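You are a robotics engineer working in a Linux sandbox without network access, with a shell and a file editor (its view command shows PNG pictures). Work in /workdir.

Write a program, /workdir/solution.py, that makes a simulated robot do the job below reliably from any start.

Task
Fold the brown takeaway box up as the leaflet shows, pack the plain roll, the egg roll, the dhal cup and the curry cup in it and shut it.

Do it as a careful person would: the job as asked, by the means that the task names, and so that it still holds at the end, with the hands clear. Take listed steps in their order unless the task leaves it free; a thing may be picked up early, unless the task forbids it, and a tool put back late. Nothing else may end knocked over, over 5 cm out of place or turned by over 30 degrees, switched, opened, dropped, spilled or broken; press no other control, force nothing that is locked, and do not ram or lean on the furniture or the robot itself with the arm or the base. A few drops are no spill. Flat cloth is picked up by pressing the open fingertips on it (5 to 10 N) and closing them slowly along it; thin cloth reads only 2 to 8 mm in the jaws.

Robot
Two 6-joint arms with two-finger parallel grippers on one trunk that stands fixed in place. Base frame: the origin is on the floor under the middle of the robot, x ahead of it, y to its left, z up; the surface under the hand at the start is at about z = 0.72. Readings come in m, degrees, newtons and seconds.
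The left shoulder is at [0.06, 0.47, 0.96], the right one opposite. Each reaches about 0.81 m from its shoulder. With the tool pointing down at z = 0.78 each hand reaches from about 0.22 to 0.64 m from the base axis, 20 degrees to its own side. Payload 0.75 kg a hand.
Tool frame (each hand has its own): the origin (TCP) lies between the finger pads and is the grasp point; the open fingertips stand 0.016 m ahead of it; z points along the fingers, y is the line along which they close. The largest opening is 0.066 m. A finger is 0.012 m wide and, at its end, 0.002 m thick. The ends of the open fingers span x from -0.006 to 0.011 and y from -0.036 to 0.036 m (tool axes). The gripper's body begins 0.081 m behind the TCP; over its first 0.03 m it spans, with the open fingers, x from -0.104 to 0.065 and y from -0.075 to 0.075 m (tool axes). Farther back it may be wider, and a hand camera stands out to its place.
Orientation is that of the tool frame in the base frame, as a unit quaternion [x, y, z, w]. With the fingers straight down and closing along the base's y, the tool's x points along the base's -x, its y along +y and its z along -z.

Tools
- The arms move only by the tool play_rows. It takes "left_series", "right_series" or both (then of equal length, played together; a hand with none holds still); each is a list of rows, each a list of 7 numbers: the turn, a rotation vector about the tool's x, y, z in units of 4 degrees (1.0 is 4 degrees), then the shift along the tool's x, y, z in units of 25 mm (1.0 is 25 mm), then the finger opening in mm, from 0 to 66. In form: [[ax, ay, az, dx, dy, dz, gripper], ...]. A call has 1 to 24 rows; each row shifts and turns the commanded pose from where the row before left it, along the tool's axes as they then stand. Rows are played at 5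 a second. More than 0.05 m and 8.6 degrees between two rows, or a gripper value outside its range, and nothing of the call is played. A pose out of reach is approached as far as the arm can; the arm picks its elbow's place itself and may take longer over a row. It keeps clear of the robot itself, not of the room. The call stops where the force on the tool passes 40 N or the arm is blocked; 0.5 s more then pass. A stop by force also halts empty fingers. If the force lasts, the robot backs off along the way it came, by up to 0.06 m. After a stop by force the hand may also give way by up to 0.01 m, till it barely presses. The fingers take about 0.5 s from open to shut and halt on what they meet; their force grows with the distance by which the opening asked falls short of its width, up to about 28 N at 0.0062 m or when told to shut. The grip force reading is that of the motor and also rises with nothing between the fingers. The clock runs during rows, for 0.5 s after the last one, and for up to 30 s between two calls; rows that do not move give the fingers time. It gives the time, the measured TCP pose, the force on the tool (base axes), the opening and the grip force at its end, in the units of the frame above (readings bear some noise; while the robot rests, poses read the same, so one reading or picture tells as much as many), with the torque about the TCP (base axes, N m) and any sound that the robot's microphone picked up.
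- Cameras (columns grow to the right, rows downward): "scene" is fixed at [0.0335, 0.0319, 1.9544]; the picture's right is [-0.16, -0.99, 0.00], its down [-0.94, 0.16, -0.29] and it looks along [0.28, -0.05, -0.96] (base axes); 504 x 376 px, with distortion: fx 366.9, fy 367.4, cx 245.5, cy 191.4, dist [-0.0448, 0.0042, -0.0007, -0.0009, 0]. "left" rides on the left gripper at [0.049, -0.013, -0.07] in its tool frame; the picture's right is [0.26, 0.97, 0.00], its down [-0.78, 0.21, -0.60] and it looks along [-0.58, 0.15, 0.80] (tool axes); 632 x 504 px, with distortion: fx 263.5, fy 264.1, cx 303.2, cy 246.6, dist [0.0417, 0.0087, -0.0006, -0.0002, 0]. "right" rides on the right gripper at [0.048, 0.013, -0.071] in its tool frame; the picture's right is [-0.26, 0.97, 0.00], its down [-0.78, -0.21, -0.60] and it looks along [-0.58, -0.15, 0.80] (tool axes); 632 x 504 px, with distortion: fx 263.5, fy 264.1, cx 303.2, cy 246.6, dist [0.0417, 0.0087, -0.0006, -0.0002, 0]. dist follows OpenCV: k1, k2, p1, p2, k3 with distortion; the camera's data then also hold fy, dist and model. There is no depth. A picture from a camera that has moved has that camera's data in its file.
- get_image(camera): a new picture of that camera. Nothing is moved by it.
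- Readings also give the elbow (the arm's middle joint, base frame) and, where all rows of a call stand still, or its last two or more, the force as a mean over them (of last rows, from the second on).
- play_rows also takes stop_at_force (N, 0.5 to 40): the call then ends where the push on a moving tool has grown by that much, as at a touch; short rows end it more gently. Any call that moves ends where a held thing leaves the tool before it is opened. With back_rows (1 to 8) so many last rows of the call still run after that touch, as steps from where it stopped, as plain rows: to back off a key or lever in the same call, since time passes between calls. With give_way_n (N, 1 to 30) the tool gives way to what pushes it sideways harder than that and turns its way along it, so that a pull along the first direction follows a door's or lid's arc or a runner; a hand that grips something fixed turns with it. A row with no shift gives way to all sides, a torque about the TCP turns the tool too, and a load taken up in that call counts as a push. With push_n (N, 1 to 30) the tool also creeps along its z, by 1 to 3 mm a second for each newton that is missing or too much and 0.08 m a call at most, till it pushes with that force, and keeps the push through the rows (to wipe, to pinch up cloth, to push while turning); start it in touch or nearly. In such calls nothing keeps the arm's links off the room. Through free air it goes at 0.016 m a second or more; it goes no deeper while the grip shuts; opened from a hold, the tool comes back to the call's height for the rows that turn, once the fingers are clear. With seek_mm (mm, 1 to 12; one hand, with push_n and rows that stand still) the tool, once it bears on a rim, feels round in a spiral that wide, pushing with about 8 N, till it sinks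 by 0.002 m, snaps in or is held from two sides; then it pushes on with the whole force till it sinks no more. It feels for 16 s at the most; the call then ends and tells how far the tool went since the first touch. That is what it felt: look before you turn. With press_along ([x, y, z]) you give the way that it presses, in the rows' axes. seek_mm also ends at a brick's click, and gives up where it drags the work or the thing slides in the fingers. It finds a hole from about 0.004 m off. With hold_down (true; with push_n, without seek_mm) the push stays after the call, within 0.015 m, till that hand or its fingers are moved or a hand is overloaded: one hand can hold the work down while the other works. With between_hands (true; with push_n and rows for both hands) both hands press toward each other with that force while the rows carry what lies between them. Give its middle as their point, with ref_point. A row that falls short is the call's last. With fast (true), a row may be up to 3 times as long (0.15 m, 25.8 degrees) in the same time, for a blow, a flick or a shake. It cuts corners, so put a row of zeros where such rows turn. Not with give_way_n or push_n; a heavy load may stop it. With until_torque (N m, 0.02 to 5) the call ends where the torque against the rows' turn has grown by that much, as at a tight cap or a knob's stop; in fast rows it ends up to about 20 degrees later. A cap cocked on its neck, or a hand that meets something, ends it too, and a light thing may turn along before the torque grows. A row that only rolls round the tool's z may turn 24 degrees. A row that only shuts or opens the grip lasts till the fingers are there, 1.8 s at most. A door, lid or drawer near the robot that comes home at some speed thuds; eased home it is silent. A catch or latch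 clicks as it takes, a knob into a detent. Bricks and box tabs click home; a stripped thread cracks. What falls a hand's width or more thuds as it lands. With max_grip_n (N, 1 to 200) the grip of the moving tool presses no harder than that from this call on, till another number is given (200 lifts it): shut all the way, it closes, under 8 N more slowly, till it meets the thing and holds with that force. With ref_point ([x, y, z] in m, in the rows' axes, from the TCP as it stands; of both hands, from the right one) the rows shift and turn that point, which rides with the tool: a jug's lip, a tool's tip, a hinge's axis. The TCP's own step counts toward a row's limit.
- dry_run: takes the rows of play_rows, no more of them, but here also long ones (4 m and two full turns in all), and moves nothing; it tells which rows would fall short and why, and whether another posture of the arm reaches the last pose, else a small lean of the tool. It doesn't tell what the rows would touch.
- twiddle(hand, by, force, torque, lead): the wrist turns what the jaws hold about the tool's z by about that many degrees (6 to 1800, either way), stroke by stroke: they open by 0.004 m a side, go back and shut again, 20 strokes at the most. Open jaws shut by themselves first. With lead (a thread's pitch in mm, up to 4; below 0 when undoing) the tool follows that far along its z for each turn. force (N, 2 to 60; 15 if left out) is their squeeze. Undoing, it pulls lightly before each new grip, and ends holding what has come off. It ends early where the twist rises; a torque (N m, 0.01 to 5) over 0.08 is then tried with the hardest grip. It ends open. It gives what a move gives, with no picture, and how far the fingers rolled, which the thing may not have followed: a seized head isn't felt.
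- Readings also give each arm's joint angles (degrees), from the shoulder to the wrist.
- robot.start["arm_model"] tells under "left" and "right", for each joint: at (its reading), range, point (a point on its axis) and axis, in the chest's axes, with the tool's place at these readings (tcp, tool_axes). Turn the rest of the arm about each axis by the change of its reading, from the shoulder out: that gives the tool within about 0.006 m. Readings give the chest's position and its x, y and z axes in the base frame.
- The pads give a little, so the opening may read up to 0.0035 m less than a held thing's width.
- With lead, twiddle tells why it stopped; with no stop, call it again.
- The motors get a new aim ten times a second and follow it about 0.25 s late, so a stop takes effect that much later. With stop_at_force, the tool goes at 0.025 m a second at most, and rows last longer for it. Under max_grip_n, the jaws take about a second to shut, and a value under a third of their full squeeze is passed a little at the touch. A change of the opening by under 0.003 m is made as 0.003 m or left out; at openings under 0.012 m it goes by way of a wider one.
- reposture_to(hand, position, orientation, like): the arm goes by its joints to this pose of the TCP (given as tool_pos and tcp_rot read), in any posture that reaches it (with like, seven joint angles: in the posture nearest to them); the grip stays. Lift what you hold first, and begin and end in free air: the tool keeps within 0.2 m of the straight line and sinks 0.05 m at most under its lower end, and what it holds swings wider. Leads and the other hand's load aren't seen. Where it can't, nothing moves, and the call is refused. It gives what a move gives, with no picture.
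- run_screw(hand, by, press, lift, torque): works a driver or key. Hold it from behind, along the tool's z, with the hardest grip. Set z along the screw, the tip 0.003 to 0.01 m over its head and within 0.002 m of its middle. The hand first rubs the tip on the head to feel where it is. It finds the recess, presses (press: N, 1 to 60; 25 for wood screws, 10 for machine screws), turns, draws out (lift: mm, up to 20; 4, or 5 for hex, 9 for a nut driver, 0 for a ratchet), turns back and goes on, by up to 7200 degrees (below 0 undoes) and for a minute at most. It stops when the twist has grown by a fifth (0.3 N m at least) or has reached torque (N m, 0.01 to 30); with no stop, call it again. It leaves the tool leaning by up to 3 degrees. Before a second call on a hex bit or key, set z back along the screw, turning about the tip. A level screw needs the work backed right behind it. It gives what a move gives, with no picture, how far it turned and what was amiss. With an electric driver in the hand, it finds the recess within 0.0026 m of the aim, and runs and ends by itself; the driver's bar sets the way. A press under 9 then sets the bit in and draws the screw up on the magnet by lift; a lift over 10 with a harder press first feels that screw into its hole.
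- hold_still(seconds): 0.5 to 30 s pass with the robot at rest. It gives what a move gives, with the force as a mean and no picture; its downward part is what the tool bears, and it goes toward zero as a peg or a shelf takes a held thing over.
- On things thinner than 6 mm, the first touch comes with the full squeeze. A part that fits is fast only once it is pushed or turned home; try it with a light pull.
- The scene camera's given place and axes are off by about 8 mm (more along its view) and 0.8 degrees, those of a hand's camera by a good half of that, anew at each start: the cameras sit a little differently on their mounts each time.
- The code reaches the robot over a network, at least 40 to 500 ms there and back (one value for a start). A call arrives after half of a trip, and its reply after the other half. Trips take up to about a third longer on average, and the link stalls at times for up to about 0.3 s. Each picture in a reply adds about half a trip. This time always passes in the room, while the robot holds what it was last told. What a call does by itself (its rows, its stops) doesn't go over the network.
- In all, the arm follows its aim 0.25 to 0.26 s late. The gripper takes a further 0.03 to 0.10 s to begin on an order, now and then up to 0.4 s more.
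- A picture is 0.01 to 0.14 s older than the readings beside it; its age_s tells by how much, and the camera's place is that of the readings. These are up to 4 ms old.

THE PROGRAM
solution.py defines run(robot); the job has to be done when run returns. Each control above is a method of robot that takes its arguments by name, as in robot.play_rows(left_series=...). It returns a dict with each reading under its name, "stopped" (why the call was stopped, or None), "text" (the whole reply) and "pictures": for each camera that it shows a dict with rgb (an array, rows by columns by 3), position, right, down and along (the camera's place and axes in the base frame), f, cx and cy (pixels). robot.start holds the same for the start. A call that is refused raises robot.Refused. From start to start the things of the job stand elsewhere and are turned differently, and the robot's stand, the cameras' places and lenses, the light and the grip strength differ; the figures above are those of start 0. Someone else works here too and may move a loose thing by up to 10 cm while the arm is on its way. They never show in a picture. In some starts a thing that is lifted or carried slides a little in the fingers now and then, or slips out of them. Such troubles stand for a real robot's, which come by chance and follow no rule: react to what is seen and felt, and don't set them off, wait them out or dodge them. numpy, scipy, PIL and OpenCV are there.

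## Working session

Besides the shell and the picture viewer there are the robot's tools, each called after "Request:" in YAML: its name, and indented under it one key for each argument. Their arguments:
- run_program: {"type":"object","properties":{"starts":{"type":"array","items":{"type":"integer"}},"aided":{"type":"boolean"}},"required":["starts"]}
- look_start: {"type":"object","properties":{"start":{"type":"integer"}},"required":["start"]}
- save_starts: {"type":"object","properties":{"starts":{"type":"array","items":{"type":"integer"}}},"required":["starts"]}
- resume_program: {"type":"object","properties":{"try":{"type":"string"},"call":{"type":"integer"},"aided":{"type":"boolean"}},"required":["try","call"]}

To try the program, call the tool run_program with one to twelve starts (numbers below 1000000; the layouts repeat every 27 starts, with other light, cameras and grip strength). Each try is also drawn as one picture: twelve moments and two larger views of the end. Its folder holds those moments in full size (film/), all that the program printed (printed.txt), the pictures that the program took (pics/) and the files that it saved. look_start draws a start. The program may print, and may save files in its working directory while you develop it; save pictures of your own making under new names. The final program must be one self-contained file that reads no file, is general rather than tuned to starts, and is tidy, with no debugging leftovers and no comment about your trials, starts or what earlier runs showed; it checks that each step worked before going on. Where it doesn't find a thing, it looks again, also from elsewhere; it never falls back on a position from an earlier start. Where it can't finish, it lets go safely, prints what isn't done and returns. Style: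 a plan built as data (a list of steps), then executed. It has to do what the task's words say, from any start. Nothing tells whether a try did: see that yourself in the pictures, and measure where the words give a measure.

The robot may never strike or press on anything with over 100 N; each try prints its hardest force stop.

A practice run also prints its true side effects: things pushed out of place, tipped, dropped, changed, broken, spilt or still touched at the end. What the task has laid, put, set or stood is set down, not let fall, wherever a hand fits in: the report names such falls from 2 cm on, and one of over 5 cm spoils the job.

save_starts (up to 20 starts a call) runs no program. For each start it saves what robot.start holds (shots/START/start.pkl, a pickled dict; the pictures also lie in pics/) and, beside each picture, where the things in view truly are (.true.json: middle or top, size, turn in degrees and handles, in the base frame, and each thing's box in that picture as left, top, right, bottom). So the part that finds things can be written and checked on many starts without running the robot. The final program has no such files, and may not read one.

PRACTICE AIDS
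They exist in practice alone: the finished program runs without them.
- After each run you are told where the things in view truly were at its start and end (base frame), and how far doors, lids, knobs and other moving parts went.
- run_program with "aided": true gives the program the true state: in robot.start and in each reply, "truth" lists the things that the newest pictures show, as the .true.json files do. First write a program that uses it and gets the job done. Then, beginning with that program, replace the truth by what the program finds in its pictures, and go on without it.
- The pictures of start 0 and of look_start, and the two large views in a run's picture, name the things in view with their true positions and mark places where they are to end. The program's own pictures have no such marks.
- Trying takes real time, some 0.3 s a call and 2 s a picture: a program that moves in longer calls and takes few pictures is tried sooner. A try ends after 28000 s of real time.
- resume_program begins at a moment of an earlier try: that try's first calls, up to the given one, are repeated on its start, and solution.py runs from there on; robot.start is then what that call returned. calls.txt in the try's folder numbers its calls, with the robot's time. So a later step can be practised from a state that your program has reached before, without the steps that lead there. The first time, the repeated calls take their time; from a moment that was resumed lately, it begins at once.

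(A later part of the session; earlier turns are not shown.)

```bash
cd /workdir && python3 sm.py 78/41 s8-8 'travel|touch_down' | cut -c1-125 | tail -22;  python3 sm.py 78/46 s8-8 'travel|touch_down' | cut -c1-125 | tail -16; python3 sm.py 78/41 s15-15 | cut -c1-125
```

```text
#210 LOOK l m1.00 at 424,259,-2 err -9,0,-0.5
#213 work<pinch_upright l 97,0,3 e2,0,2 F8,-3,8 w2.1/32 | RS=92
#214 work<release_upright l 103,-1,3 e-2,-1,1 F-8,3,8 w24.6/1 | box=430,260,-3 RS=80
#215 leave<release_upright l 108,1,88 e3,1,2 F0,0,-4 w24.2/0 |
#216 set_upright<steady_side l 108,1,90 e3,1,4 F-1,0,-4 w66.0/0 |
#217 LOOK l m1.00 at 422,260,-3 err -9,1,0.2 RS=79(80)
#219 LOOK l m0.88 at 422,261,-3 err -9,2,0.2
#220 draw_ear l 90,89,68 e0,0,1 F2,-1,2 w66.0/0 |
#223 draw_ear l 53,78,2 e-4,-1,0 F-8,2,23 w6.4/0 | RBE=87 RS=88
#224 draw_ear | RBE=91
#225 draw_ear l 67,90,3 e-3,-4,0 F-7,1,8 w42.1/2 | box=431,257,-3 RBE=49 RS=80
#226 draw_ear l 67,94,82 e-2,0,-1 F-1,-1,-4 w41.9/0 |
#227 draw_ear l 69,94,84 e-1,0,1 F2,0,-3 w65.8/0 |
#228 LOOK l m0.96 at 421,258,-3 err -11,0,-0.1 RS=78(80) RBE=49(49)
#230 LOOK l m0.95 at 421,258,-3 err -11,0,-0.0
#231 draw_ear l 74,81,62 e-1,0,0 F-7,2,2 w65.8/0 |
#234 draw_ear l 63,49,2 e-2,-1,1 F-2,1,19 w5.1/1 | box=430,260,-3 RBE=131
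#235 draw_ear | RBE=134
#236 draw_ear l 63,69,4 e0,-1,1 F4,-2,0 w42.1/1 | box=432,257,-3 RBE=80
#237 draw_ear l 65,70,87 e1,1,4 F1,-1,-4 w42.1/0 | RBE=78
#238 draw_ear l 65,69,89 e1,0,6 F-1,0,-3 w66.0/0 |
#239 LOOK l m0.88 at 421,258,-3 err -11,0,-0.1 RS=76(78) RBE=78(78)
#234 LOOK l m0.96 at 408,262,-3 err -3,3,0.4
#235 draw_ear l 75,78,64 e0,0,0 F-1,1,2 w66.1/0 |
#238 draw_ear l 64,51,2 e-1,1,0 F-4,2,20 w2.2/12 | box=411,261,-2 RBE=132
#239 draw_ear |
#240 draw_ear l 64,67,3 e1,-2,1 F4,-1,-3 w42.8/0 | box=413,256,-2 RBE=77
#241 draw_ear l 67,69,84 e4,0,2 F0,-1,-3 w42.8/0 |
#242 draw_ear l 66,69,85 e2,-1,2 F0,0,-3 w65.8/0 |
#243 LOOK l m0.87 at 410,258,-2 err -3,2,0.0 RS=81(83) RBE=77(77)
#246 LOOK l m0.86 at 412,258,-2 err -1,2,0.3
#247 draw_ear l 74,66,63 e0,0,0 F0,-1,2 w65.8/0 |
#250 draw_ear l 72,37,1 e-2,2,-1 F-2,1,21 w2.5/12 | RBE=152 RS=78
#251 draw_ear |
#252 draw_ear l 68,55,3 e2,2,0 F4,-2,-1 w43.4/1 | box=417,254,-1 RBE=99
#253 draw_ear l 66,55,83 e-1,2,1 F0,0,-3 w43.1/0 | RBE=91
#254 draw_ear l 67,56,85 e0,3,2 F0,0,-3 w66.1/0 |
#255 LOOK l m0.85 at 414,256,-0 err -3,3,0.7 RS=76(77) RBE=90(90)
== 15 check the back ears (after #374, 1158s)
#375 travel<inspect_ear l 70,91,115 e0,0,0 F1,-1,3 w65.8/0 |
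#376 LOOK l m0.83 at 406,204,-1 err -8,1,0.1 RBE=77(77)
#377 travel<inspect_ear l -71,91,115 e0,0,0 F2,0,3 w65.8/0 |
#378 LOOK l m0.72 at 405,205,-1 err -9,2,-0.0 LBE=86(86)
```

```bash
cd /workdir && sed -n '826,862p' runs/078_start41/out.txt | cut -c1-170 | grep -v "^    "; tail -12 runs/078_start39/out.txt | cut -c1-170; python3 pics.py 78/39 3 0.55 $(grep -E "LOOK r" runs/078_start39/out.txt | tail -3 | grep -oE "^#[0-9]+" | tr -d '#' | sort -u)
```

```text
#772 shut_lid l 2,57,53 e2,-2,2 F-4,1,2 w54.5/1 r 3,-103,73 e3,-2,0 F6,6,-5 w0.0/8 | lid=83 LF=93
#773 go<shut_lid l 2,58,47 e2,-1,1 F-6,5,16 w52.0/1 | box=432,168,0 BW=88 lid=95 LF=85 CC=431,206,737,157 DC=434,141,737,14
#774 shut_lid |
#775 shut_lid l 2,65,64 e2,1,-1 F2,-2,-4 w51.5/0 |
#776 shut_lid l 3,84,144 e3,1,1 F-1,0,-3 w51.5/0 |
#777 travel<park l -91,412,268 e0,0,2 F6,2,2 w65.5/0 |
#778 travel<shut_lid r -39,-83,121 e-1,0,-1 F1,1,2 w66.0/0 |
#779 LOOK r m0.88 at 426,171,0 err -6,3,0.4 RBE=77(90)? LBE=85(90)? WT=80(75) lid=94(95)
#780 travel<park r 6,-136,249 e0,0,0 F-7,-6,-2 w66.0/0 | >> right hand out of reach, approached as far as the arm can: row 4 (row 4: the arm is stretched; short by 0.006 
shut the lid: a move was stopped: out of reach, approached as far as the arm can: row 4 (row 4: the arm is stretched; short by 0.006 m and 0.0 degrees)
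shut the lid: the right hand does not reach there
#781 let_go<recover l -96,411,268 e-2,0,2 F4,1,0 w65.5/0 |
shut the lid: the right hand does not reach there
#782 let_go<recover l -96,411,268 e-2,0,2 F4,1,0 w65.5/0 |
shut the lid: the right hand does not reach there
#783 let_go<recover l -96,411,268 e-2,0,2 F2,1,1 w65.5/0 |
Traceback (most recent call last):
  File "solution.py", line 2143, in run
  File "solution.py", line 2045, in run
  File "solution.py", line 1996, in let_go
  File "solution.py", line 927, in grip
  File "solution.py", line 899, in play
  File "solution.py", line 854, in course
<run_path>.Trouble: the right hand does not reach there

#784 let_go l -96,411,268 e-2,0,2 F2,1,0 w65.5/0 |
#852 shut_lid l 4,66,66 e4,2,1 F6,-3,-4 w52.2/0 | BW=86 LBE=89 lid=79 LF=42 RBE=89 RLW=5
#853 shut_lid l 3,84,143 e3,0,0 F0,0,-3 w52.2/0 |
#854 travel<park l -90,418,262 e0,0,1 F4,1,0 w66.1/0 |
#855 travel<shut_lid r -35,-87,127 e0,-1,-1 F0,1,2 w65.8/0 | BW=48 LBE=86 lid=51
#856 LOOK r m0.82 BAD at 419,169,1 err -4,5,-0.3 RBE=82(89) LBE=87(86) WT=79(74) IW=100(104) lid=86(51) LLW=90(95) LF=85(42)
#857 travel<shut_lid r -49,-116,198 e0,0,-1 F4,8,-1 w65.8/0 |
#858 LOOK r m0.83 at 416,173,1 err -7,9,-0.5 RBE=76(89)? LBE=87(86)? WT=79(74) IW=100(104) lid=85(51) LLW=90(95)? LF=85(42)?
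#858 LOOK r m0.82 at 417,170,1 err -6,6,-0.5 RBE=76(89)? LBE=87(86)? WT=79(74) IW=100(104) lid=84(51) LLW=90(95)? LF=85(42)?
#859 travel<park r -25,-692,274 e-4,6,3 F6,0,1 w65.8/0 |
The box is folded, packed and shut.
#860 travel<park r -99,-744,259 e-1,1,0 F4,-2,2 w65.8/0 |
== end (after #860, 2954s) RS=89 LS=89 RFE=90 LFE=90 RBE=89 LBE=86 FW=90 WT=74 IW=104 BW=48 lid=51 RLW=6 LLW=95 LF=42
```

View /workdir/v/a.png

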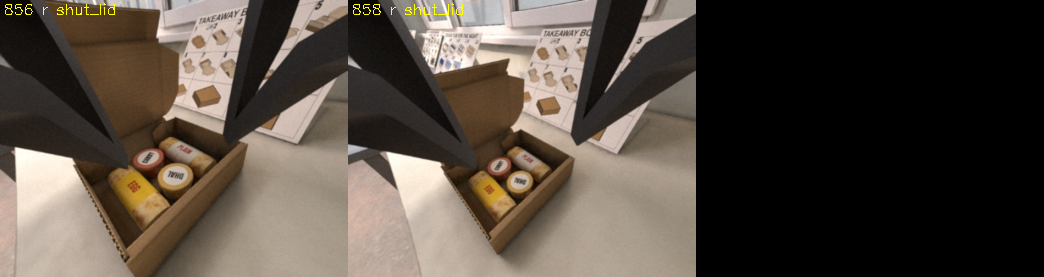

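```bash
cd /workdir && wc -l src/*.py && cat src/a_base.py src/f_rig.py
```

```text
   137 src/a_base.py
    66 src/b_kin.py
    55 src/c_blank.py
   150 src/d_track.py
   152 src/e_find.py
   206 src/e_world.py
   265 src/f_rig.py
   504 src/g_folds.py
   146 src/h_lid.py
   257 src/i_pack.py
   112 src/j_plan.py
  2050 total
import copy
import re
from itertools import product

import cv2
import numpy as np
from scipy.spatial.transform import Rotation

HANDS = ("left", "right")
UP = np.array([0.0, 0.0, 1.0])
TABLE = 0.72


# ---------------------------------------------------------------- frames

def unit(v):
    v = np.asarray(v, float)
    return v / np.linalg.norm(v, axis=-1, keepdims=True)


def rotation(vector):
    return cv2.Rodrigues(np.asarray(vector, float))[0]


def turn(axis, degrees):
    return rotation(unit(axis) * np.radians(degrees))


def turn_vector(R):
    return Rotation.from_matrix(R).as_rotvec()


def frame(R=None, p=(0, 0, 0)):
    T = np.eye(4)
    if R is not None:
        T[:3, :3] = R
    T[:3, 3] = p
    return T


def inverse(T):
    return frame(T[:3, :3].T, -T[:3, :3].T @ T[:3, 3])


def apply(T, points):
    return np.asarray(points, float) @ T[:3, :3].T + T[:3, 3]


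def about(point, axis, degrees):
    """The motion that turns about a line."""
    R = turn(axis, degrees)
    return frame(R, np.asarray(point, float) - R @ np.asarray(point, float))


def nudge(six):
    """A small motion from a shift and a rotation vector."""
    return frame(rotation(six[3:6]), six[:3])


def gap(A, B):
    """Shift and rotation vector from frame A to frame B, in A's axes."""
    D = inverse(A) @ B
    return np.r_[D[:3, 3], turn_vector(D[:3, :3])]


def on_table(x, y, yaw, z=0.0):
    return frame(turn(UP, yaw), (x, y, z))


def yaw_of(T):
    return float(np.degrees(np.arctan2(T[1, 0], T[0, 0])))


# ---------------------------------------------------------------- pictures

def disc(size):
    return cv2.getStructuringElement(cv2.MORPH_ELLIPSE, (size, size))


class Picture:
    def __init__(self, data):
        self.rgb = np.asarray(data["rgb"])[:, :, :3].astype(np.float32)
        self.rgb *= np.clip(140 / (np.percentile(self.rgb, 80) + 1), 1, 8)
        self.height, self.width = self.rgb.shape[:2]
        self.f = np.array([data["f"], data.get("fy", data["f"])], float)
        self.centre = np.array([data["cx"], data["cy"]], float)
        self.dist = np.asarray(data.get("dist", np.zeros(5)), float)
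        u, _, vt = np.linalg.svd(np.c_[data["right"], data["down"], data["along"]])
        self.pose = frame(u @ vt, data["position"])
        soft = cv2.GaussianBlur(self.rgb, (0, 0), 0.8)
        self.grey = soft.mean(axis=2)
        self.warmth = (soft[..., 0] - soft[..., 2]) / (soft[..., 0] + soft[..., 2] + 40)
        self.redness = (soft[..., 0] - soft[..., 1]) / (soft[..., 0] + soft[..., 1] + 40)
        shade = np.log(self.grey + 10)
        self.flutes = cv2.GaussianBlur(cv2.morphologyEx(shade, cv2.MORPH_BLACKHAT, disc(11)), (0, 0), 1.0)
        self.hidden, self.tints = np.zeros_like(self.grey), []
        self.hide(cv2.morphologyEx(((self.grey < 55) & (self.warmth < 0.1)).astype(np.uint8), cv2.MORPH_OPEN, disc(7)))

    def hide(self, mask):
        """Notes where the robot itself stands in the picture."""
        self.hidden = np.maximum(self.hidden, cv2.dilate(mask, disc(9)))

    def project(self, points):
        """Pixels of points that are given in the camera's frame."""
        depth = np.maximum(points[..., 2], 1e-3)
        x, y = np.clip(points[..., 0] / depth, -3, 3), np.clip(points[..., 1] / depth, -3, 3)
        k1, k2, p1, p2 = self.dist[:4]
        r2 = x * x + y * y
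        s = 1 + k1 * r2 + k2 * r2 * r2
        return np.stack([x * s + 2 * p1 * x * y + p2 * (r2 + 2 * x * x),
                         y * s + p1 * (r2 + 2 * y * y) + 2 * p2 * x * y], -1) * self.f + self.centre

    def rays(self, pixels):
        """Directions, in the camera's frame, in which pixels look."""
        K = np.array([[self.f[0], 0, self.centre[0]], [0, self.f[1], self.centre[1]], [0, 0, 1]])
        flat = cv2.undistortPoints(np.asarray(pixels, float).reshape(-1, 1, 2), K, self.dist)[:, 0]
        return np.c_[flat, np.ones(len(flat))]

    def inside(self, pixels, margin=2):
        return ((pixels[..., 0] > margin) & (pixels[..., 0] < self.width - 1 - margin)
                & (pixels[..., 1] > margin) & (pixels[..., 1] < self.height - 1 - margin))


def sample(image, pixels):
    pixels = np.asarray(pixels, np.float32)
    flat = pixels.reshape(-1, pixels.shape[-2], 2)
    values = cv2.remap(image, flat[..., 0], flat[..., 1], cv2.INTER_LINEAR, borderMode=cv2.BORDER_REPLICATE)
    return values.reshape(pixels.shape[:-1] + image.shape[2:])


def peak(scores, steps):
    """Place and height of the highest score of each row, between the samples."""
    rows = np.arange(len(scores))
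    k = np.clip(scores.argmax(axis=1), 1, scores.shape[1] - 2)
    a, b, c = scores[rows, k - 1], scores[rows, k], scores[rows, k + 1]
    shift = np.clip(0.5 * (a - c) / np.minimum(a - 2 * b + c, -1e-9), -1, 1)
    return steps[k] + shift * (steps[1] - steps[0]), b


# ---------------------------------------------------------------- moving and looking

FRICTION = np.radians([0.35, 0.75, 0.43, 0.18, 0.18, 0.34])  # how far each joint trails its command
STIFFNESS = np.array([90.0, 300.0, 220.0, 30.0, 75.0, 15.0])  # N m per radian
OPEN = 0.066


class Trouble(Exception):
    """A step did not go as it should."""


class Stopped(Trouble):
    """The robot ended a move by itself."""


def line(A, B, step=0.03, degrees=7.0):
    """Frames from A (left out) to B."""
    six = gap(A, B)
    count = int(max(np.linalg.norm(six[:3]) / step, np.degrees(np.linalg.norm(six[3:])) / degrees)) + 1
    return [A @ nudge(six * (k + 1) / count) for k in range(count)]


def row_of(why):
    """The row in which a call was stopped."""
    found = re.search(r"row (\d+)", why)
    return int(found.group(1)) if found else 24


def tip_at(R, point, local=TIP):
    """The tool's frame with these axes that puts a point of the tool on the given one."""
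    return frame(R, np.asarray(point, float) - R @ local)


def raised(T, height):
    return frame(p=UP * height) @ T


def pointing(way, elevation):
    """Tool axes that point along a level way and this steeply down, with the camera underneath."""
    return tool_axes(way * np.cos(np.radians(elevation)) - UP * np.sin(np.radians(elevation)), np.cross(UP, way))


class Rig:
    """The robot, moved by where its tools truly are to be."""

    def __init__(self, robot):
        self.robot, self.reading, self.belief = robot, robot.start, Belief()
        self.opening = {hand: robot.start[hand + "_width"] for hand in HANDS}
        self.aim, self.sent, self.heading, self.sag = {}, {}, {}, {}
        self.food, self.edge, self.clicks, self.tints = {}, 0.0, 0, {}
        for hand in HANDS:
            self.take_stock(hand)

    def take_stock(self, hand):
        self.aim[hand], self.heading[hand], self.sag[hand] = self.joints(hand), np.zeros(6), np.radians([0, 0.4, -0.3, 0, 0, 0])
        self.sent[hand] = links(hand, self.joints(hand))[0]

    def joints(self, hand):
        return joints_of(self.reading, hand)

    def width(self, hand):
        return self.reading[hand + "_width"]

    def force(self, hand):
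        return np.array(self.reading[hand + "_force"])

    def tool(self, hand):
        return self.belief.tool(hand, self.joints(hand))

    def aimed(self, hand):
        return self.belief.tool(hand, self.aim[hand])

    def solve(self, hand, poses, near=None):
        """Joint readings along these true poses, or None where one is out of reach."""
        offset = self.belief.x[OFFSETS[hand]]
        path = [self.aim[hand] if near is None else near]
        for T in poses:
            q = solve_joints(hand, T, path[-1] + offset)
            if q is None or joint_room(q - offset) < 1.5:
                return None
            path.append(q - offset)
        return path[1:]

    def course(self, hand, poses, opening=None, force=(0, 0, 0), at=TIP):
        """Stations through true poses, bearing on the point `at` of the tool with the force."""
        path = self.solve(hand, poses)
        if path is None:
            raise Trouble(f"the {hand} hand does not reach there")
        forces = np.broadcast_to(force, (len(poses), 3))
        return self.stations(hand, path, opening, [np.r_[F, np.cross(T[:3, :3] @ at, F)] for T, F in zip(poses, forces)])

    def stations(self, hand, path, opening=None, wrenches=None):
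        """For each set of joint angles: these, the way the joints move, the pose to command and the opening."""
        openings = np.broadcast_to(self.opening[hand] if opening is None else opening, len(path))
        stations, last, heading = [], self.aim[hand], self.heading[hand]
        for k, q in enumerate(path):
            heading, last = np.clip(heading + (q - last) / np.radians(0.1), -1, 1), q
            give = 0 if wrenches is None else jacobian(hand, q).T @ wrenches[k] / STIFFNESS
            stations.append((q, heading, links(hand, q - self.sag[hand] + FRICTION * heading + give)[0], openings[k]))
        return stations

    def drive(self, courses, carrying=False, **options):
        """Plays equally long lists of stations, one list for each hand that moves."""
        done, total, slips = 0, len(next(iter(courses.values()))), 0
        while done < total:
            rows, owners, sent = {hand: [] for hand in courses}, [], dict(self.sent)
            for k in range(done, total):
                count = max(len(line(sent[hand], course[k][2], 0.048, 8.4)) for hand, course in courses.items())
                if owners and len(owners) + count > 24:
                    break
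                for hand, course in courses.items():
                    start, whole = sent[hand], gap(sent[hand], course[k][2])
                    for T in (start @ nudge(whole * (n + 1) / count) for n in range(count)):
                        six, sent[hand] = gap(sent[hand], T), T
                        rows[hand].append([*map(float, np.r_[np.degrees(six[3:]) / 4, six[:3] / 0.025, np.clip(course[k][3], 0, OPEN) * 1000])])
                owners += [k] * count
            self.reading = self.robot.play_rows(**{hand + "_series": rows[hand] for hand in courses}, **options)
            self.clicks += self.reading["text"].count("click")
            why = self.reading["stopped"] or "".join(re.findall(r"out of reach.*", self.reading["text"]))
            if why:
                done, slips = owners[min(row_of(why), len(owners)) - 1], slips + 1
                for hand, course in courses.items():
                    self.take_stock(hand)
                    self.opening[hand] = course[done][3]
                if carrying or slips > 4 or "left the tool" not in why:
                    raise Stopped(f"a move was stopped: {why}")
            else:
                done = owners[-1] + 1
                for hand, course in courses.items():
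                    self.aim[hand], self.heading[hand], self.sent[hand], self.opening[hand] = course[done - 1]

    def play(self, hand, poses, opening=None, force=(0, 0, 0), at=TIP, **options):
        self.drive({hand: self.course(hand, poses, opening, force, at)}, **options)

    def follow(self, hand, path, opening=None, **options):
        self.drive({hand: self.stations(hand, path, opening)}, **options)

    def miss(self, hand):
        """How far the fingertips stand off their aim."""
        return apply(self.tool(hand), TIP) - apply(self.aimed(hand), TIP)

    def trim(self, hand):
        """Learns from a move through free air how far the joints come to rest off their aim."""
        error = self.joints(hand) - self.aim[hand]
        error = error * 0.75 / max(1, np.abs(error).max() / 0.06, np.linalg.norm(self.miss(hand)) / 0.014)
        self.aim[hand], self.sag[hand] = self.aim[hand] + error, self.sag[hand] + error

    def insist(self, hand, again, way, allowed):
        """Presses harder, by trimming and moving again, till the fingertips are that near their aim along a way. Tells whether they are."""
        for _ in range(3):
            if abs(self.miss(hand) @ way) < allowed or np.linalg.norm(self.force(hand)) > 25:
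                break
            self.trim(hand)
            again()
        return abs(self.miss(hand) @ way) < 2 * allowed

    def go(self, hand, T, opening=None, step=0.03, degrees=7.0, **options):
        self.play(hand, line(self.aimed(hand), T, step, degrees), opening, **options)

    def grip(self, hand, opening, rows=3, **options):
        self.play(hand, [self.aimed(hand)] * rows, opening, **options)

    def wait(self, seconds):
        self.reading = self.robot.hold_still(seconds=seconds)

    def swing(self, hand, q, opening=None):
        """Goes by the joints."""
        count = int(np.abs(q - self.aim[hand]).max() / np.radians(6.5)) + 1
        self.follow(hand, list(np.linspace(self.aim[hand], q, count + 1)[1:]), opening)

    def posture(self, hand, poses):
        """The joints at the first of these poses from which all are reached with most room, and that room."""
        best, poses = (None, -1.0), poses[:1] + [T for A, B in zip(poses, poses[1:]) for T in line(A, B, 0.06, 12.0)]
        for roll in (-2.0, 2.0):
            path = self.solve(hand, poses, np.array([0, 0, np.pi / 2, 0, np.pi / 2, roll]))
            if path is not None and np.abs(np.diff(path, axis=0)).max(initial=0) < 0.8:
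                best = max(best, (path[0], min(map(joint_room, path))), key=lambda option: option[1])
        return best

    def choose(self, hand, options, poses):
        """Of options in falling order of liking, the first whose poses leave the joints good room, else the roomiest."""
        best = (None, 0.0)
        for option in options:
            room = self.posture(hand, poses(option))[1]
            if room > 10:
                return option
            best = max(best, (option, room), key=lambda pair: pair[1])
        if best[0] is None:
            raise Trouble(f"the {hand} hand does not reach there")
        return best[0]

    def travel(self, hand, T, opening=None, clear=0.13, **options):
        """Goes up, over and down to a pose; the fingertips pass this high over the table."""
        def above(T):
            return raised(T, max(0.0, TABLE + clear - apply(T, TIP)[2]))

        q, _ = self.posture(hand, [above(T), T])
        if q is None:
            raise Trouble(f"the {hand} hand does not reach there")
        up = self.solve(hand, line(self.aimed(hand), above(self.aimed(hand))))
        start = up[-1] if up else self.aim[hand]
        count = int(np.abs(q - start).max() / np.radians(6.5)) + 1
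        over = self.solve(hand, [above(self.belief.tool(hand, p)) for p in np.linspace(start, q, count + 1)[1:]], start)
        over = over or list(np.linspace(start, q, count + 1)[1:])
        path = (up or []) + over + self.solve(hand, line(above(T), T), q)
        openings = np.full(len(path), self.opening[hand] if opening is None else opening)
        openings[:len(up or [])] = self.opening[hand]
        self.follow(hand, path, openings, **options)
        self.trim(hand)
        self.belief.loosen(hand)

    def park(self, hand):
        """Takes a hand to its own side, out of the scene camera's way."""
        place = tip_at(pointing(X_AXIS, 90), (0.33, np.sign(SHOULDERS[hand][1]) * 0.58, TABLE + 0.26))
        if np.linalg.norm(gap(self.aimed(hand), place)[:3]) > 0.06:
            self.travel(hand, place, OPEN, 0.24)

    def view(self, hand, target, options):
        """Turns a hand's camera on a point; the options are level ways to look, elevations of the tool and distances."""
        def pose(option):
            way, elevation, distance = option
            return tip_at(pointing(unit(way), elevation), target, self.belief.mounts[hand][:3, 3] + distance * unit([-0.36, 0, 0.93]))

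        self.travel(hand, pose(self.choose(hand, options, lambda option: [pose(option)])), OPEN, 0.16)

    def picture(self, camera):
        picture = Picture(self.robot.get_image(camera=camera)["pictures"][camera])
        picture.joints = None if camera == "scene" else self.joints(camera)
        picture.tints = self.tints.setdefault(camera, [])
        if camera in self.belief.mounts:
            picture.hide(finger_mask(picture, self.belief.mounts[camera], self.width(camera)))
        return picture

    def eye(self, camera, picture):
        return self.belief.eye(camera, picture, picture.joints)

    def glance(self, camera, moved=None, picture=None, reaches=(0.0,), least=GOOD_MATCH):
        """Fits the box to a picture and tells whether it fits; `moved` gives the angles at which creases that were just worked should rest."""
        for name, angle in (moved or {}).items():
            self.belief.expect(name, angle, 20 if abs(angle - self.belief.angles()[name]) > 6 else 7)
        picture = picture or self.picture(camera)
        return any(self.belief.see_box(camera, picture, picture.joints, reach, least) for reach in reaches)

    def look(self, camera, moved=None, picture=None, reach=0.0):
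        if not self.glance(camera, moved, picture, (reach, 0.04), FAIR_MATCH):
            raise Trouble("the box does not show as it should")

    def review(self, moved=None, camera="left"):
        """Looks at the box after handling it; from higher up if it does not show well from where the hand is."""
        if self.opening[camera] < 0.055:
            self.grip(camera, OPEN)
        self.belief.unsettle()
        near = self.picture(camera)
        if not self.glance(camera, moved, near, least=SURE_MATCH) or any(self.belief.doubt(name) > 4 for name in moved or ()):
            self.belief.unsettle(0.02, 8)
            self.overlook(camera)
            self.look(camera, moved, reach=0.08)
            self.glance(camera, picture=near)

    def overlook(self, hand):
        middle = self.belief.box()[:3, 3]
        way = (middle - SHOULDERS[hand]) * (1, 1, 0)
        self.view(hand, middle, [(way, elevation, 0.33) for elevation in (95, 85, 75, 65, 55, 45)])
```

```bash
cd /workdir && cat src/e_world.py src/c_blank.py
```

```text
# ---------------------------------------------------------------- what is believed about the arms and the box

FAIR_MATCH, GOOD_MATCH, SURE_MATCH = 0.55, 0.7, 0.84  # shares of the outline that have to show
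UNSURE = 5.0  # a crease whose angle is in doubt by more degrees is sought anew
OFFSETS = {"left": slice(0, 6), "right": slice(6, 12), "scene": slice(12, 18)}
BOX, FOLDS, UNKNOWNS = slice(18, 24), slice(24, 24 + len(CREASES)), 24 + len(CREASES)


class Belief:
    """A Kalman filter over the joints' true offsets, the scene camera's, the box's place and its fold angles."""

    def __init__(self):
        self.x = np.zeros(UNKNOWNS)
        joints = np.radians([2.0, 1.0, 1.0, 3.5, 2.5, 3.0])
        self.P = np.diag(np.r_[joints, joints, 0.006, 0.006, 0.01, np.radians([0.7] * 3),
                               0.02, 0.02, 0.001, 0.002, 0.002, 0.1, [0.002] * len(CREASES)] ** 2)
        self.mounts, self.held = {}, np.zeros(len(CREASES), bool)

    def box(self, x=None):
        six = (self.x if x is None else x)[BOX]
        return frame(rotation(UP * six[5]) @ rotation([six[3], six[4], 0]), six[:3] + UP * (TABLE + CARD / 2))

    def angles(self, x=None):
        return dict(zip(CREASES, np.degrees((self.x if x is None else x)[FOLDS])))

    def doubt(self, name):
        index = FOLDS.start + CREASES.index(name)
        return np.degrees(np.sqrt(self.P[index, index]))

    def forget(self, index, value, doubt):
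        self.P[index, :] = self.P[:, index] = 0
        self.x[index], self.P[index, index] = value, doubt ** 2

    def place_box(self, T, shift=0.01, degrees=3.0):
        for k, value, doubt in ((0, T[0, 3], shift), (1, T[1, 3], shift), (5, np.radians(yaw_of(T)), np.radians(degrees))):
            self.forget(BOX.start + k, value, doubt)

    def unsettle(self, shift=0.008, degrees=2.5):
        """The box has been handled: it may have moved, and its bent creases with it."""
        doubts = np.r_[shift, shift, 0, 0, 0, np.radians(degrees), np.where(np.abs(self.x[FOLDS]) > 0.15, 0.035, 0.005) * ~self.held]
        self.P[BOX.start:, BOX.start:] += np.diag(doubts ** 2)

    def loosen(self, hand):
        """The offsets of an arm change a little with its posture."""
        self.P[OFFSETS[hand], OFFSETS[hand]] += np.diag(np.radians([0.1, 0.15, 0.15, 0.15, 0.15, 0.15]) ** 2)

    def expect(self, name, degrees, doubt=10.0):
        self.forget(FOLDS.start + CREASES.index(name), np.radians(degrees), np.radians(doubt))

    def lock(self, angles):
        """The tabs hold these creases from now on."""
        for name, degrees in angles.items():
            self.expect(name, degrees, 0.5)
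            self.held[CREASES.index(name)] = True

    def tool(self, hand, q, x=None):
        return links(hand, q + (self.x if x is None else x)[OFFSETS[hand]])[0]

    def eye(self, camera, picture, q, x=None):
        x = self.x if x is None else x
        if camera == "scene":
            return picture.pose @ nudge(x[OFFSETS[camera]])
        return self.tool(camera, q, x) @ self.mounts[camera]

    def feel(self, hand, q, local, height, doubt=0.0008):
        """Takes in that a point of the tool rests at a known height."""
        def level(x):
            return apply(self.tool(hand, q, x), local)[2]

        J = np.array([(level(self.x + step) - level(self.x)) / 1e-6 for step in np.eye(UNKNOWNS) * 1e-6])
        gain = self.P @ J / (J @ self.P @ J + doubt ** 2)
        self.x, self.P = self.x + gain * (height - level(self.x)), self.P - np.outer(gain, J @ self.P)

    def see_box(self, camera, picture, q, reach, least):
        """Fits the box to a picture, after seeking it that far around, and tells whether it fits."""
        angles, moved = self.angles(), {name: self.doubt(name) for name in CREASES if self.doubt(name) > UNSURE}
        unsure = HANGS_ON[EDGE_PANEL][:, [CREASES.index(name) for name in moved]].any(axis=1)
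        fits = []
        for shift in [(0, 0)] + [(-1, 0), (1, 0), (0, -1), (0, 1)] * bool(moved and not reach):
            sight = Sight(self, camera, picture, q)
            sight.x[BOX][:2] += 0.012 * np.array(shift)
            if reach:
                sight.seek(reach)
            sight.fit((15, 10, 5) if any(shift) else (30, 20, 10, 5), ~unsure)
            for name in moved:
                sight.scan(name)
            fits.append((sight.fit((10, 6, 3, 3), EDGE_PANEL >= 0) - 0.02 * any(shift), sight))
            if fits[0][0] > 0.95:
                break
        match, sight = max(fits, key=lambda fit: fit[0])
        if match > 0.3:
            strays = [name for name, held in zip(CREASES, self.held) if not held and name not in moved and sight.strays(name)]
            match, sight = max([(match, sight)] + [sight.mended(name) for name in strays], key=lambda fit: fit[0])
        if match > least:
            self.x, self.P = sight.x[:UNKNOWNS], np.linalg.inv(sight.certainty)[:UNKNOWNS, :UNKNOWNS]
            for name, doubt in moved.items():
                if not sight.shows(name):
                    self.expect(name, angles[name], doubt)
        return match > least


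class Sight:
    """The fit of a belief to one picture. Six more unknowns take up the camera's own small error."""

    def __init__(self, belief, camera, picture, q):
        self.belief, self.camera, self.picture, self.q = belief, camera, picture, q
        jitter = np.r_[[0.0007] * 3, [0.002] * 3] * (0.1 if camera == "scene" else 1)
        self.prior = np.diag(np.r_[np.zeros(UNKNOWNS), jitter ** -2.0])
        self.prior[:UNKNOWNS, :UNKNOWNS] = np.linalg.inv(belief.P)
        self.expected = np.r_[belief.x, np.zeros(6)]
        self.x, self.certainty = self.expected.copy(), self.prior
        self.sought = self.matched = np.zeros(0, int)

    def view(self, x):
        return inverse(self.belief.eye(self.camera, self.picture, self.q, x) @ nudge(x[UNKNOWNS:])) @ self.belief.box(x)

    def outline(self, x, among):
        return Outline(self.picture, self.view(x), panel_frames(self.belief.angles(x)), among)

    def seek(self, reach):
        """Sets the box where the picture's colours put it."""
        box, eye = self.belief.box(), self.belief.eye(self.camera, self.picture, self.q)
        marks = box_marks(self.belief.angles(), apply(inverse(box), eye[:3, 3]))
        spread = 180 if self.camera == "scene" else 30
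        found, _ = TopView(self.picture, eye, box[:2, 3], reach, 0.005, margin=0.35).find(marks, yaw_of(box) + np.arange(-spread, spread, 5), CARD / 2)
        self.x[BOX.start + np.array([0, 1, 5])] = *found[:2, 3], np.radians(yaw_of(found))

    def scan(self, name):
        """Sets a crease to the angle at which the edges of what hangs on it show best."""
        k, steps = CREASES.index(name), np.arange(-2.5, 2.6, 0.5)
        expected, doubt = np.degrees([self.expected[FOLDS.start + k], np.diag(np.linalg.inv(self.prior))[FOLDS.start + k] ** 0.5])
        low, high = (-45, 103) if "ear" in name else (-4, 125)

        def merit(angle):
            self.x[FOLDS.start + k] = np.radians(angle)
            outline = self.outline(self.x, HANGS_ON[EDGE_PANEL, k])
            if len(outline.index) == 0:
                return 0.0
            shown = np.clip(outline.evidence(steps), 0, 1) * (1 - (steps / 5) ** 2)
            return (shown.max(axis=1) - 0.45).sum() - min(0.5 * ((angle - expected) / doubt) ** 2, 12)

        self.x[FOLDS.start + k] = np.radians(max(np.arange(low, min(high, expected + 25), 1.5), key=merit))

    def tally(self, name):
        """How many points of what hangs on a crease were sought and how many matched. An ear counts only from near by."""
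        near = "ear" not in name or np.linalg.norm(apply(self.view(self.x) @ panel_frames(self.belief.angles())[name], crease(name)[0])) < 0.22
        return [near * HANGS_ON[EDGE_PANEL[index], CREASES.index(name)].sum() for index in (self.sought, self.matched)]

    def shows(self, name, share=0.55):
        """Whether enough was matched to tell a crease's angle."""
        sought, matched = self.tally(name)
        return matched >= max(5 if "ear" in name else 12, share * sought)

    def strays(self, name):
        """Whether what hangs on a crease is missing where it should show."""
        sought, matched = self.tally(name)
        return sought >= (8 if "ear" in name else 20) and matched < 0.45 * sought

    def mended(self, name):
        """The match and the fit with a crease sought anew; the match counts only where that is clearly better."""
        trial, k, P = copy.copy(self), FOLDS.start + CREASES.index(name), np.linalg.inv(self.prior)
        P[k, :] = P[:, k] = 0
        P[k, k] = np.radians(20) ** 2
        trial.x, trial.prior = self.x.copy(), np.linalg.inv(P)
        trial.scan(name)
        match = trial.fit((6, 3, 3), EDGE_PANEL >= 0)
        return match * (trial.shows(name, 0.7) and len(trial.matched) >= len(self.matched) + 6), trial

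    def fit(self, reaches, among):
        """Draws the outline onto the edges found within fewer and fewer pixels. Returns the share that matches."""
        picture = self.picture
        rigid = np.r_[OFFSETS[self.camera], BOX, UNKNOWNS:UNKNOWNS + 6]
        for reach in reaches:
            outline = self.outline(self.x, among & ((EDGE_PANEL != 0) | (reach < 6)))
            if len(outline.index) < 10:
                return 0.0
            steps = np.arange(-reach, reach + 0.1, 0.5)
            offset, strength = peak(outline.evidence(steps) * np.exp(-0.5 * (steps / reach) ** 2), steps)
            use = strength > 0.4
            if use.sum() < 10:
                return 0.0
            found, across = (outline.at + outline.across * offset[:, None])[use], outline.across[use]
            flat, index = outline.flat[use], outline.index[use]
            scale = max(0.6, reach / 5) * np.where(EDGE_CUT[index], 1, 1.6)
            for _ in range(3):
                x, V, frames = self.x, self.view(self.x), panel_frames(self.belief.angles(self.x))
                points = posed(frames, EDGE_PANEL[index], flat)
                seen = apply(V, points)
                at = picture.project(seen)
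                miss = ((at - found) * across).sum(axis=1)
                slope = np.stack([((picture.project(seen + step) - at) * across).sum(axis=1) / 1e-6
                                  for step in np.eye(3) * 1e-6], axis=1)
                J = np.zeros((len(miss), len(x)))
                for k in rigid:
                    J[:, k] = ((apply(self.view(x + 1e-6 * (np.arange(len(x)) == k)), points) - seen) * slope).sum(axis=1) / 1e-6
                for k, name in enumerate(CREASES):
                    pivot, axis = crease(name)
                    swing = np.cross(frames[name][:3, :3] @ axis, points - apply(frames[name], pivot))
                    J[:, FOLDS.start + k] = (swing @ V[:3, :3].T * slope).sum(axis=1) * HANGS_ON[EDGE_PANEL[index], k]
                weight = 1 / (scale ** 2 + miss ** 2) / 4
                self.certainty = J.T @ (J * weight[:, None]) + self.prior
                self.x = x - np.linalg.solve(self.certainty, J.T @ (weight * miss) + self.prior @ (x - self.expected))
            self.sought, self.matched = outline.index, index[np.abs(miss) < 2.5 * scale]
        return len(self.matched) / len(self.sought)


# ---------------------------------------------------------------- the box

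# The box's frame lies in the middle of its floor, halfway through the card: x toward the right side,
# y toward the lid, z up. Outlines are those of the flat blank, in mm, anticlockwise, each beginning
# with its crease.
CARD = 0.003
HALF_WIDTH, HALF_DEPTH, WALL = 0.0965, 0.0815, 0.0533


def mirrored(outline):
    return [(-x, y) for x, y in outline[1::-1] + outline[:1:-1]]


SIDE = [(96.5, 81.5), (96.5, -81.5), (100, -78.2), (148, -78.2), (149.8, -78.2), (149.8, 78.2), (148, 78.2), (100, 78.2)]
FRONT_EAR = [(148, -78.2), (99.7, -78.2), (99.7, -137), (138, -137), (148, -119)]
BACK_EAR = [(99.7, 78.2), (148, 78.2), (148, 119), (138, 137), (99.7, 137)]
WING = [(92, 280), (92, 141), (106, 146), (116, 153.5), (124, 163), (131, 175), (137, 189), (137, 263)]
PANELS = {
    "floor": (None, [(-96.5, -81.5), (96.5, -81.5), (96.5, 81.5), (-96.5, 81.5)]),
    "right side": ("floor", SIDE),
    "left side": ("floor", mirrored(SIDE)),
    "right front ear": ("right side", FRONT_EAR),
    "left front ear": ("left side", mirrored(FRONT_EAR)),
    "right back ear": ("right side", BACK_EAR),
    "left back ear": ("left side", mirrored(BACK_EAR)),
    "front wall": ("floor", [(98, -81.5), (-98, -81.5), (-98, -134.8), (98, -134.8)]),
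    "wall top": ("front wall", [(94, -134.8), (-94, -134.8), (-94, -141.5), (94, -141.5)]),
    "inner wall": ("wall top", [(94, -141.5), (-94, -141.5), (-92, -191.5), (-70, -191.5), (-69, -194), (-37, -194),
                                (-36, -191.5), (36, -191.5), (37, -194), (69, -194), (70, -191.5), (92, -191.5)]),
    "back wall": ("floor", [(-98, 81.5), (98, 81.5), (98, 134.8), (-98, 134.8)]),
    "lid": ("back wall", [(-92, 134.8), (92, 134.8), (92, 287.6), (-92, 287.6)]),
    "right lid wing": ("lid", WING),
    "left lid wing": ("lid", mirrored(WING)),
    "lid flap": ("lid", [(-87, 287.6), (87, 287.6), (75, 332), (-75, 332)]),
}
OUTLINES = {name: np.c_[np.array(outline) / 1000, np.zeros(len(outline))] for name, (_, outline) in PANELS.items()}
CREASES = list(PANELS)[1:]
SLOTS = [np.array([(x0, -72.8, 0), (x1, -72.8, 0), (x1, -77.2, 0), (x0, -77.2, 0)]) / 1000
         for x0, x1 in ((34.7, 71.3), (-71.3, -34.7))]


def crease(name):
    """A point of a panel's crease and the axis about which it folds up, on the flat blank."""
    a, b = OUTLINES[name][:2]
    return (a + b) / 2, unit(b - a)


def panel_frames(angles):
    """For each panel, the motion from the flat blank to where it is at these fold angles."""
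    frames = {"floor": np.eye(4)}
    for name in CREASES:
        frames[name] = frames[PANELS[name][0]] @ about(*crease(name), angles.get(name, 0.0))
    return frames
```

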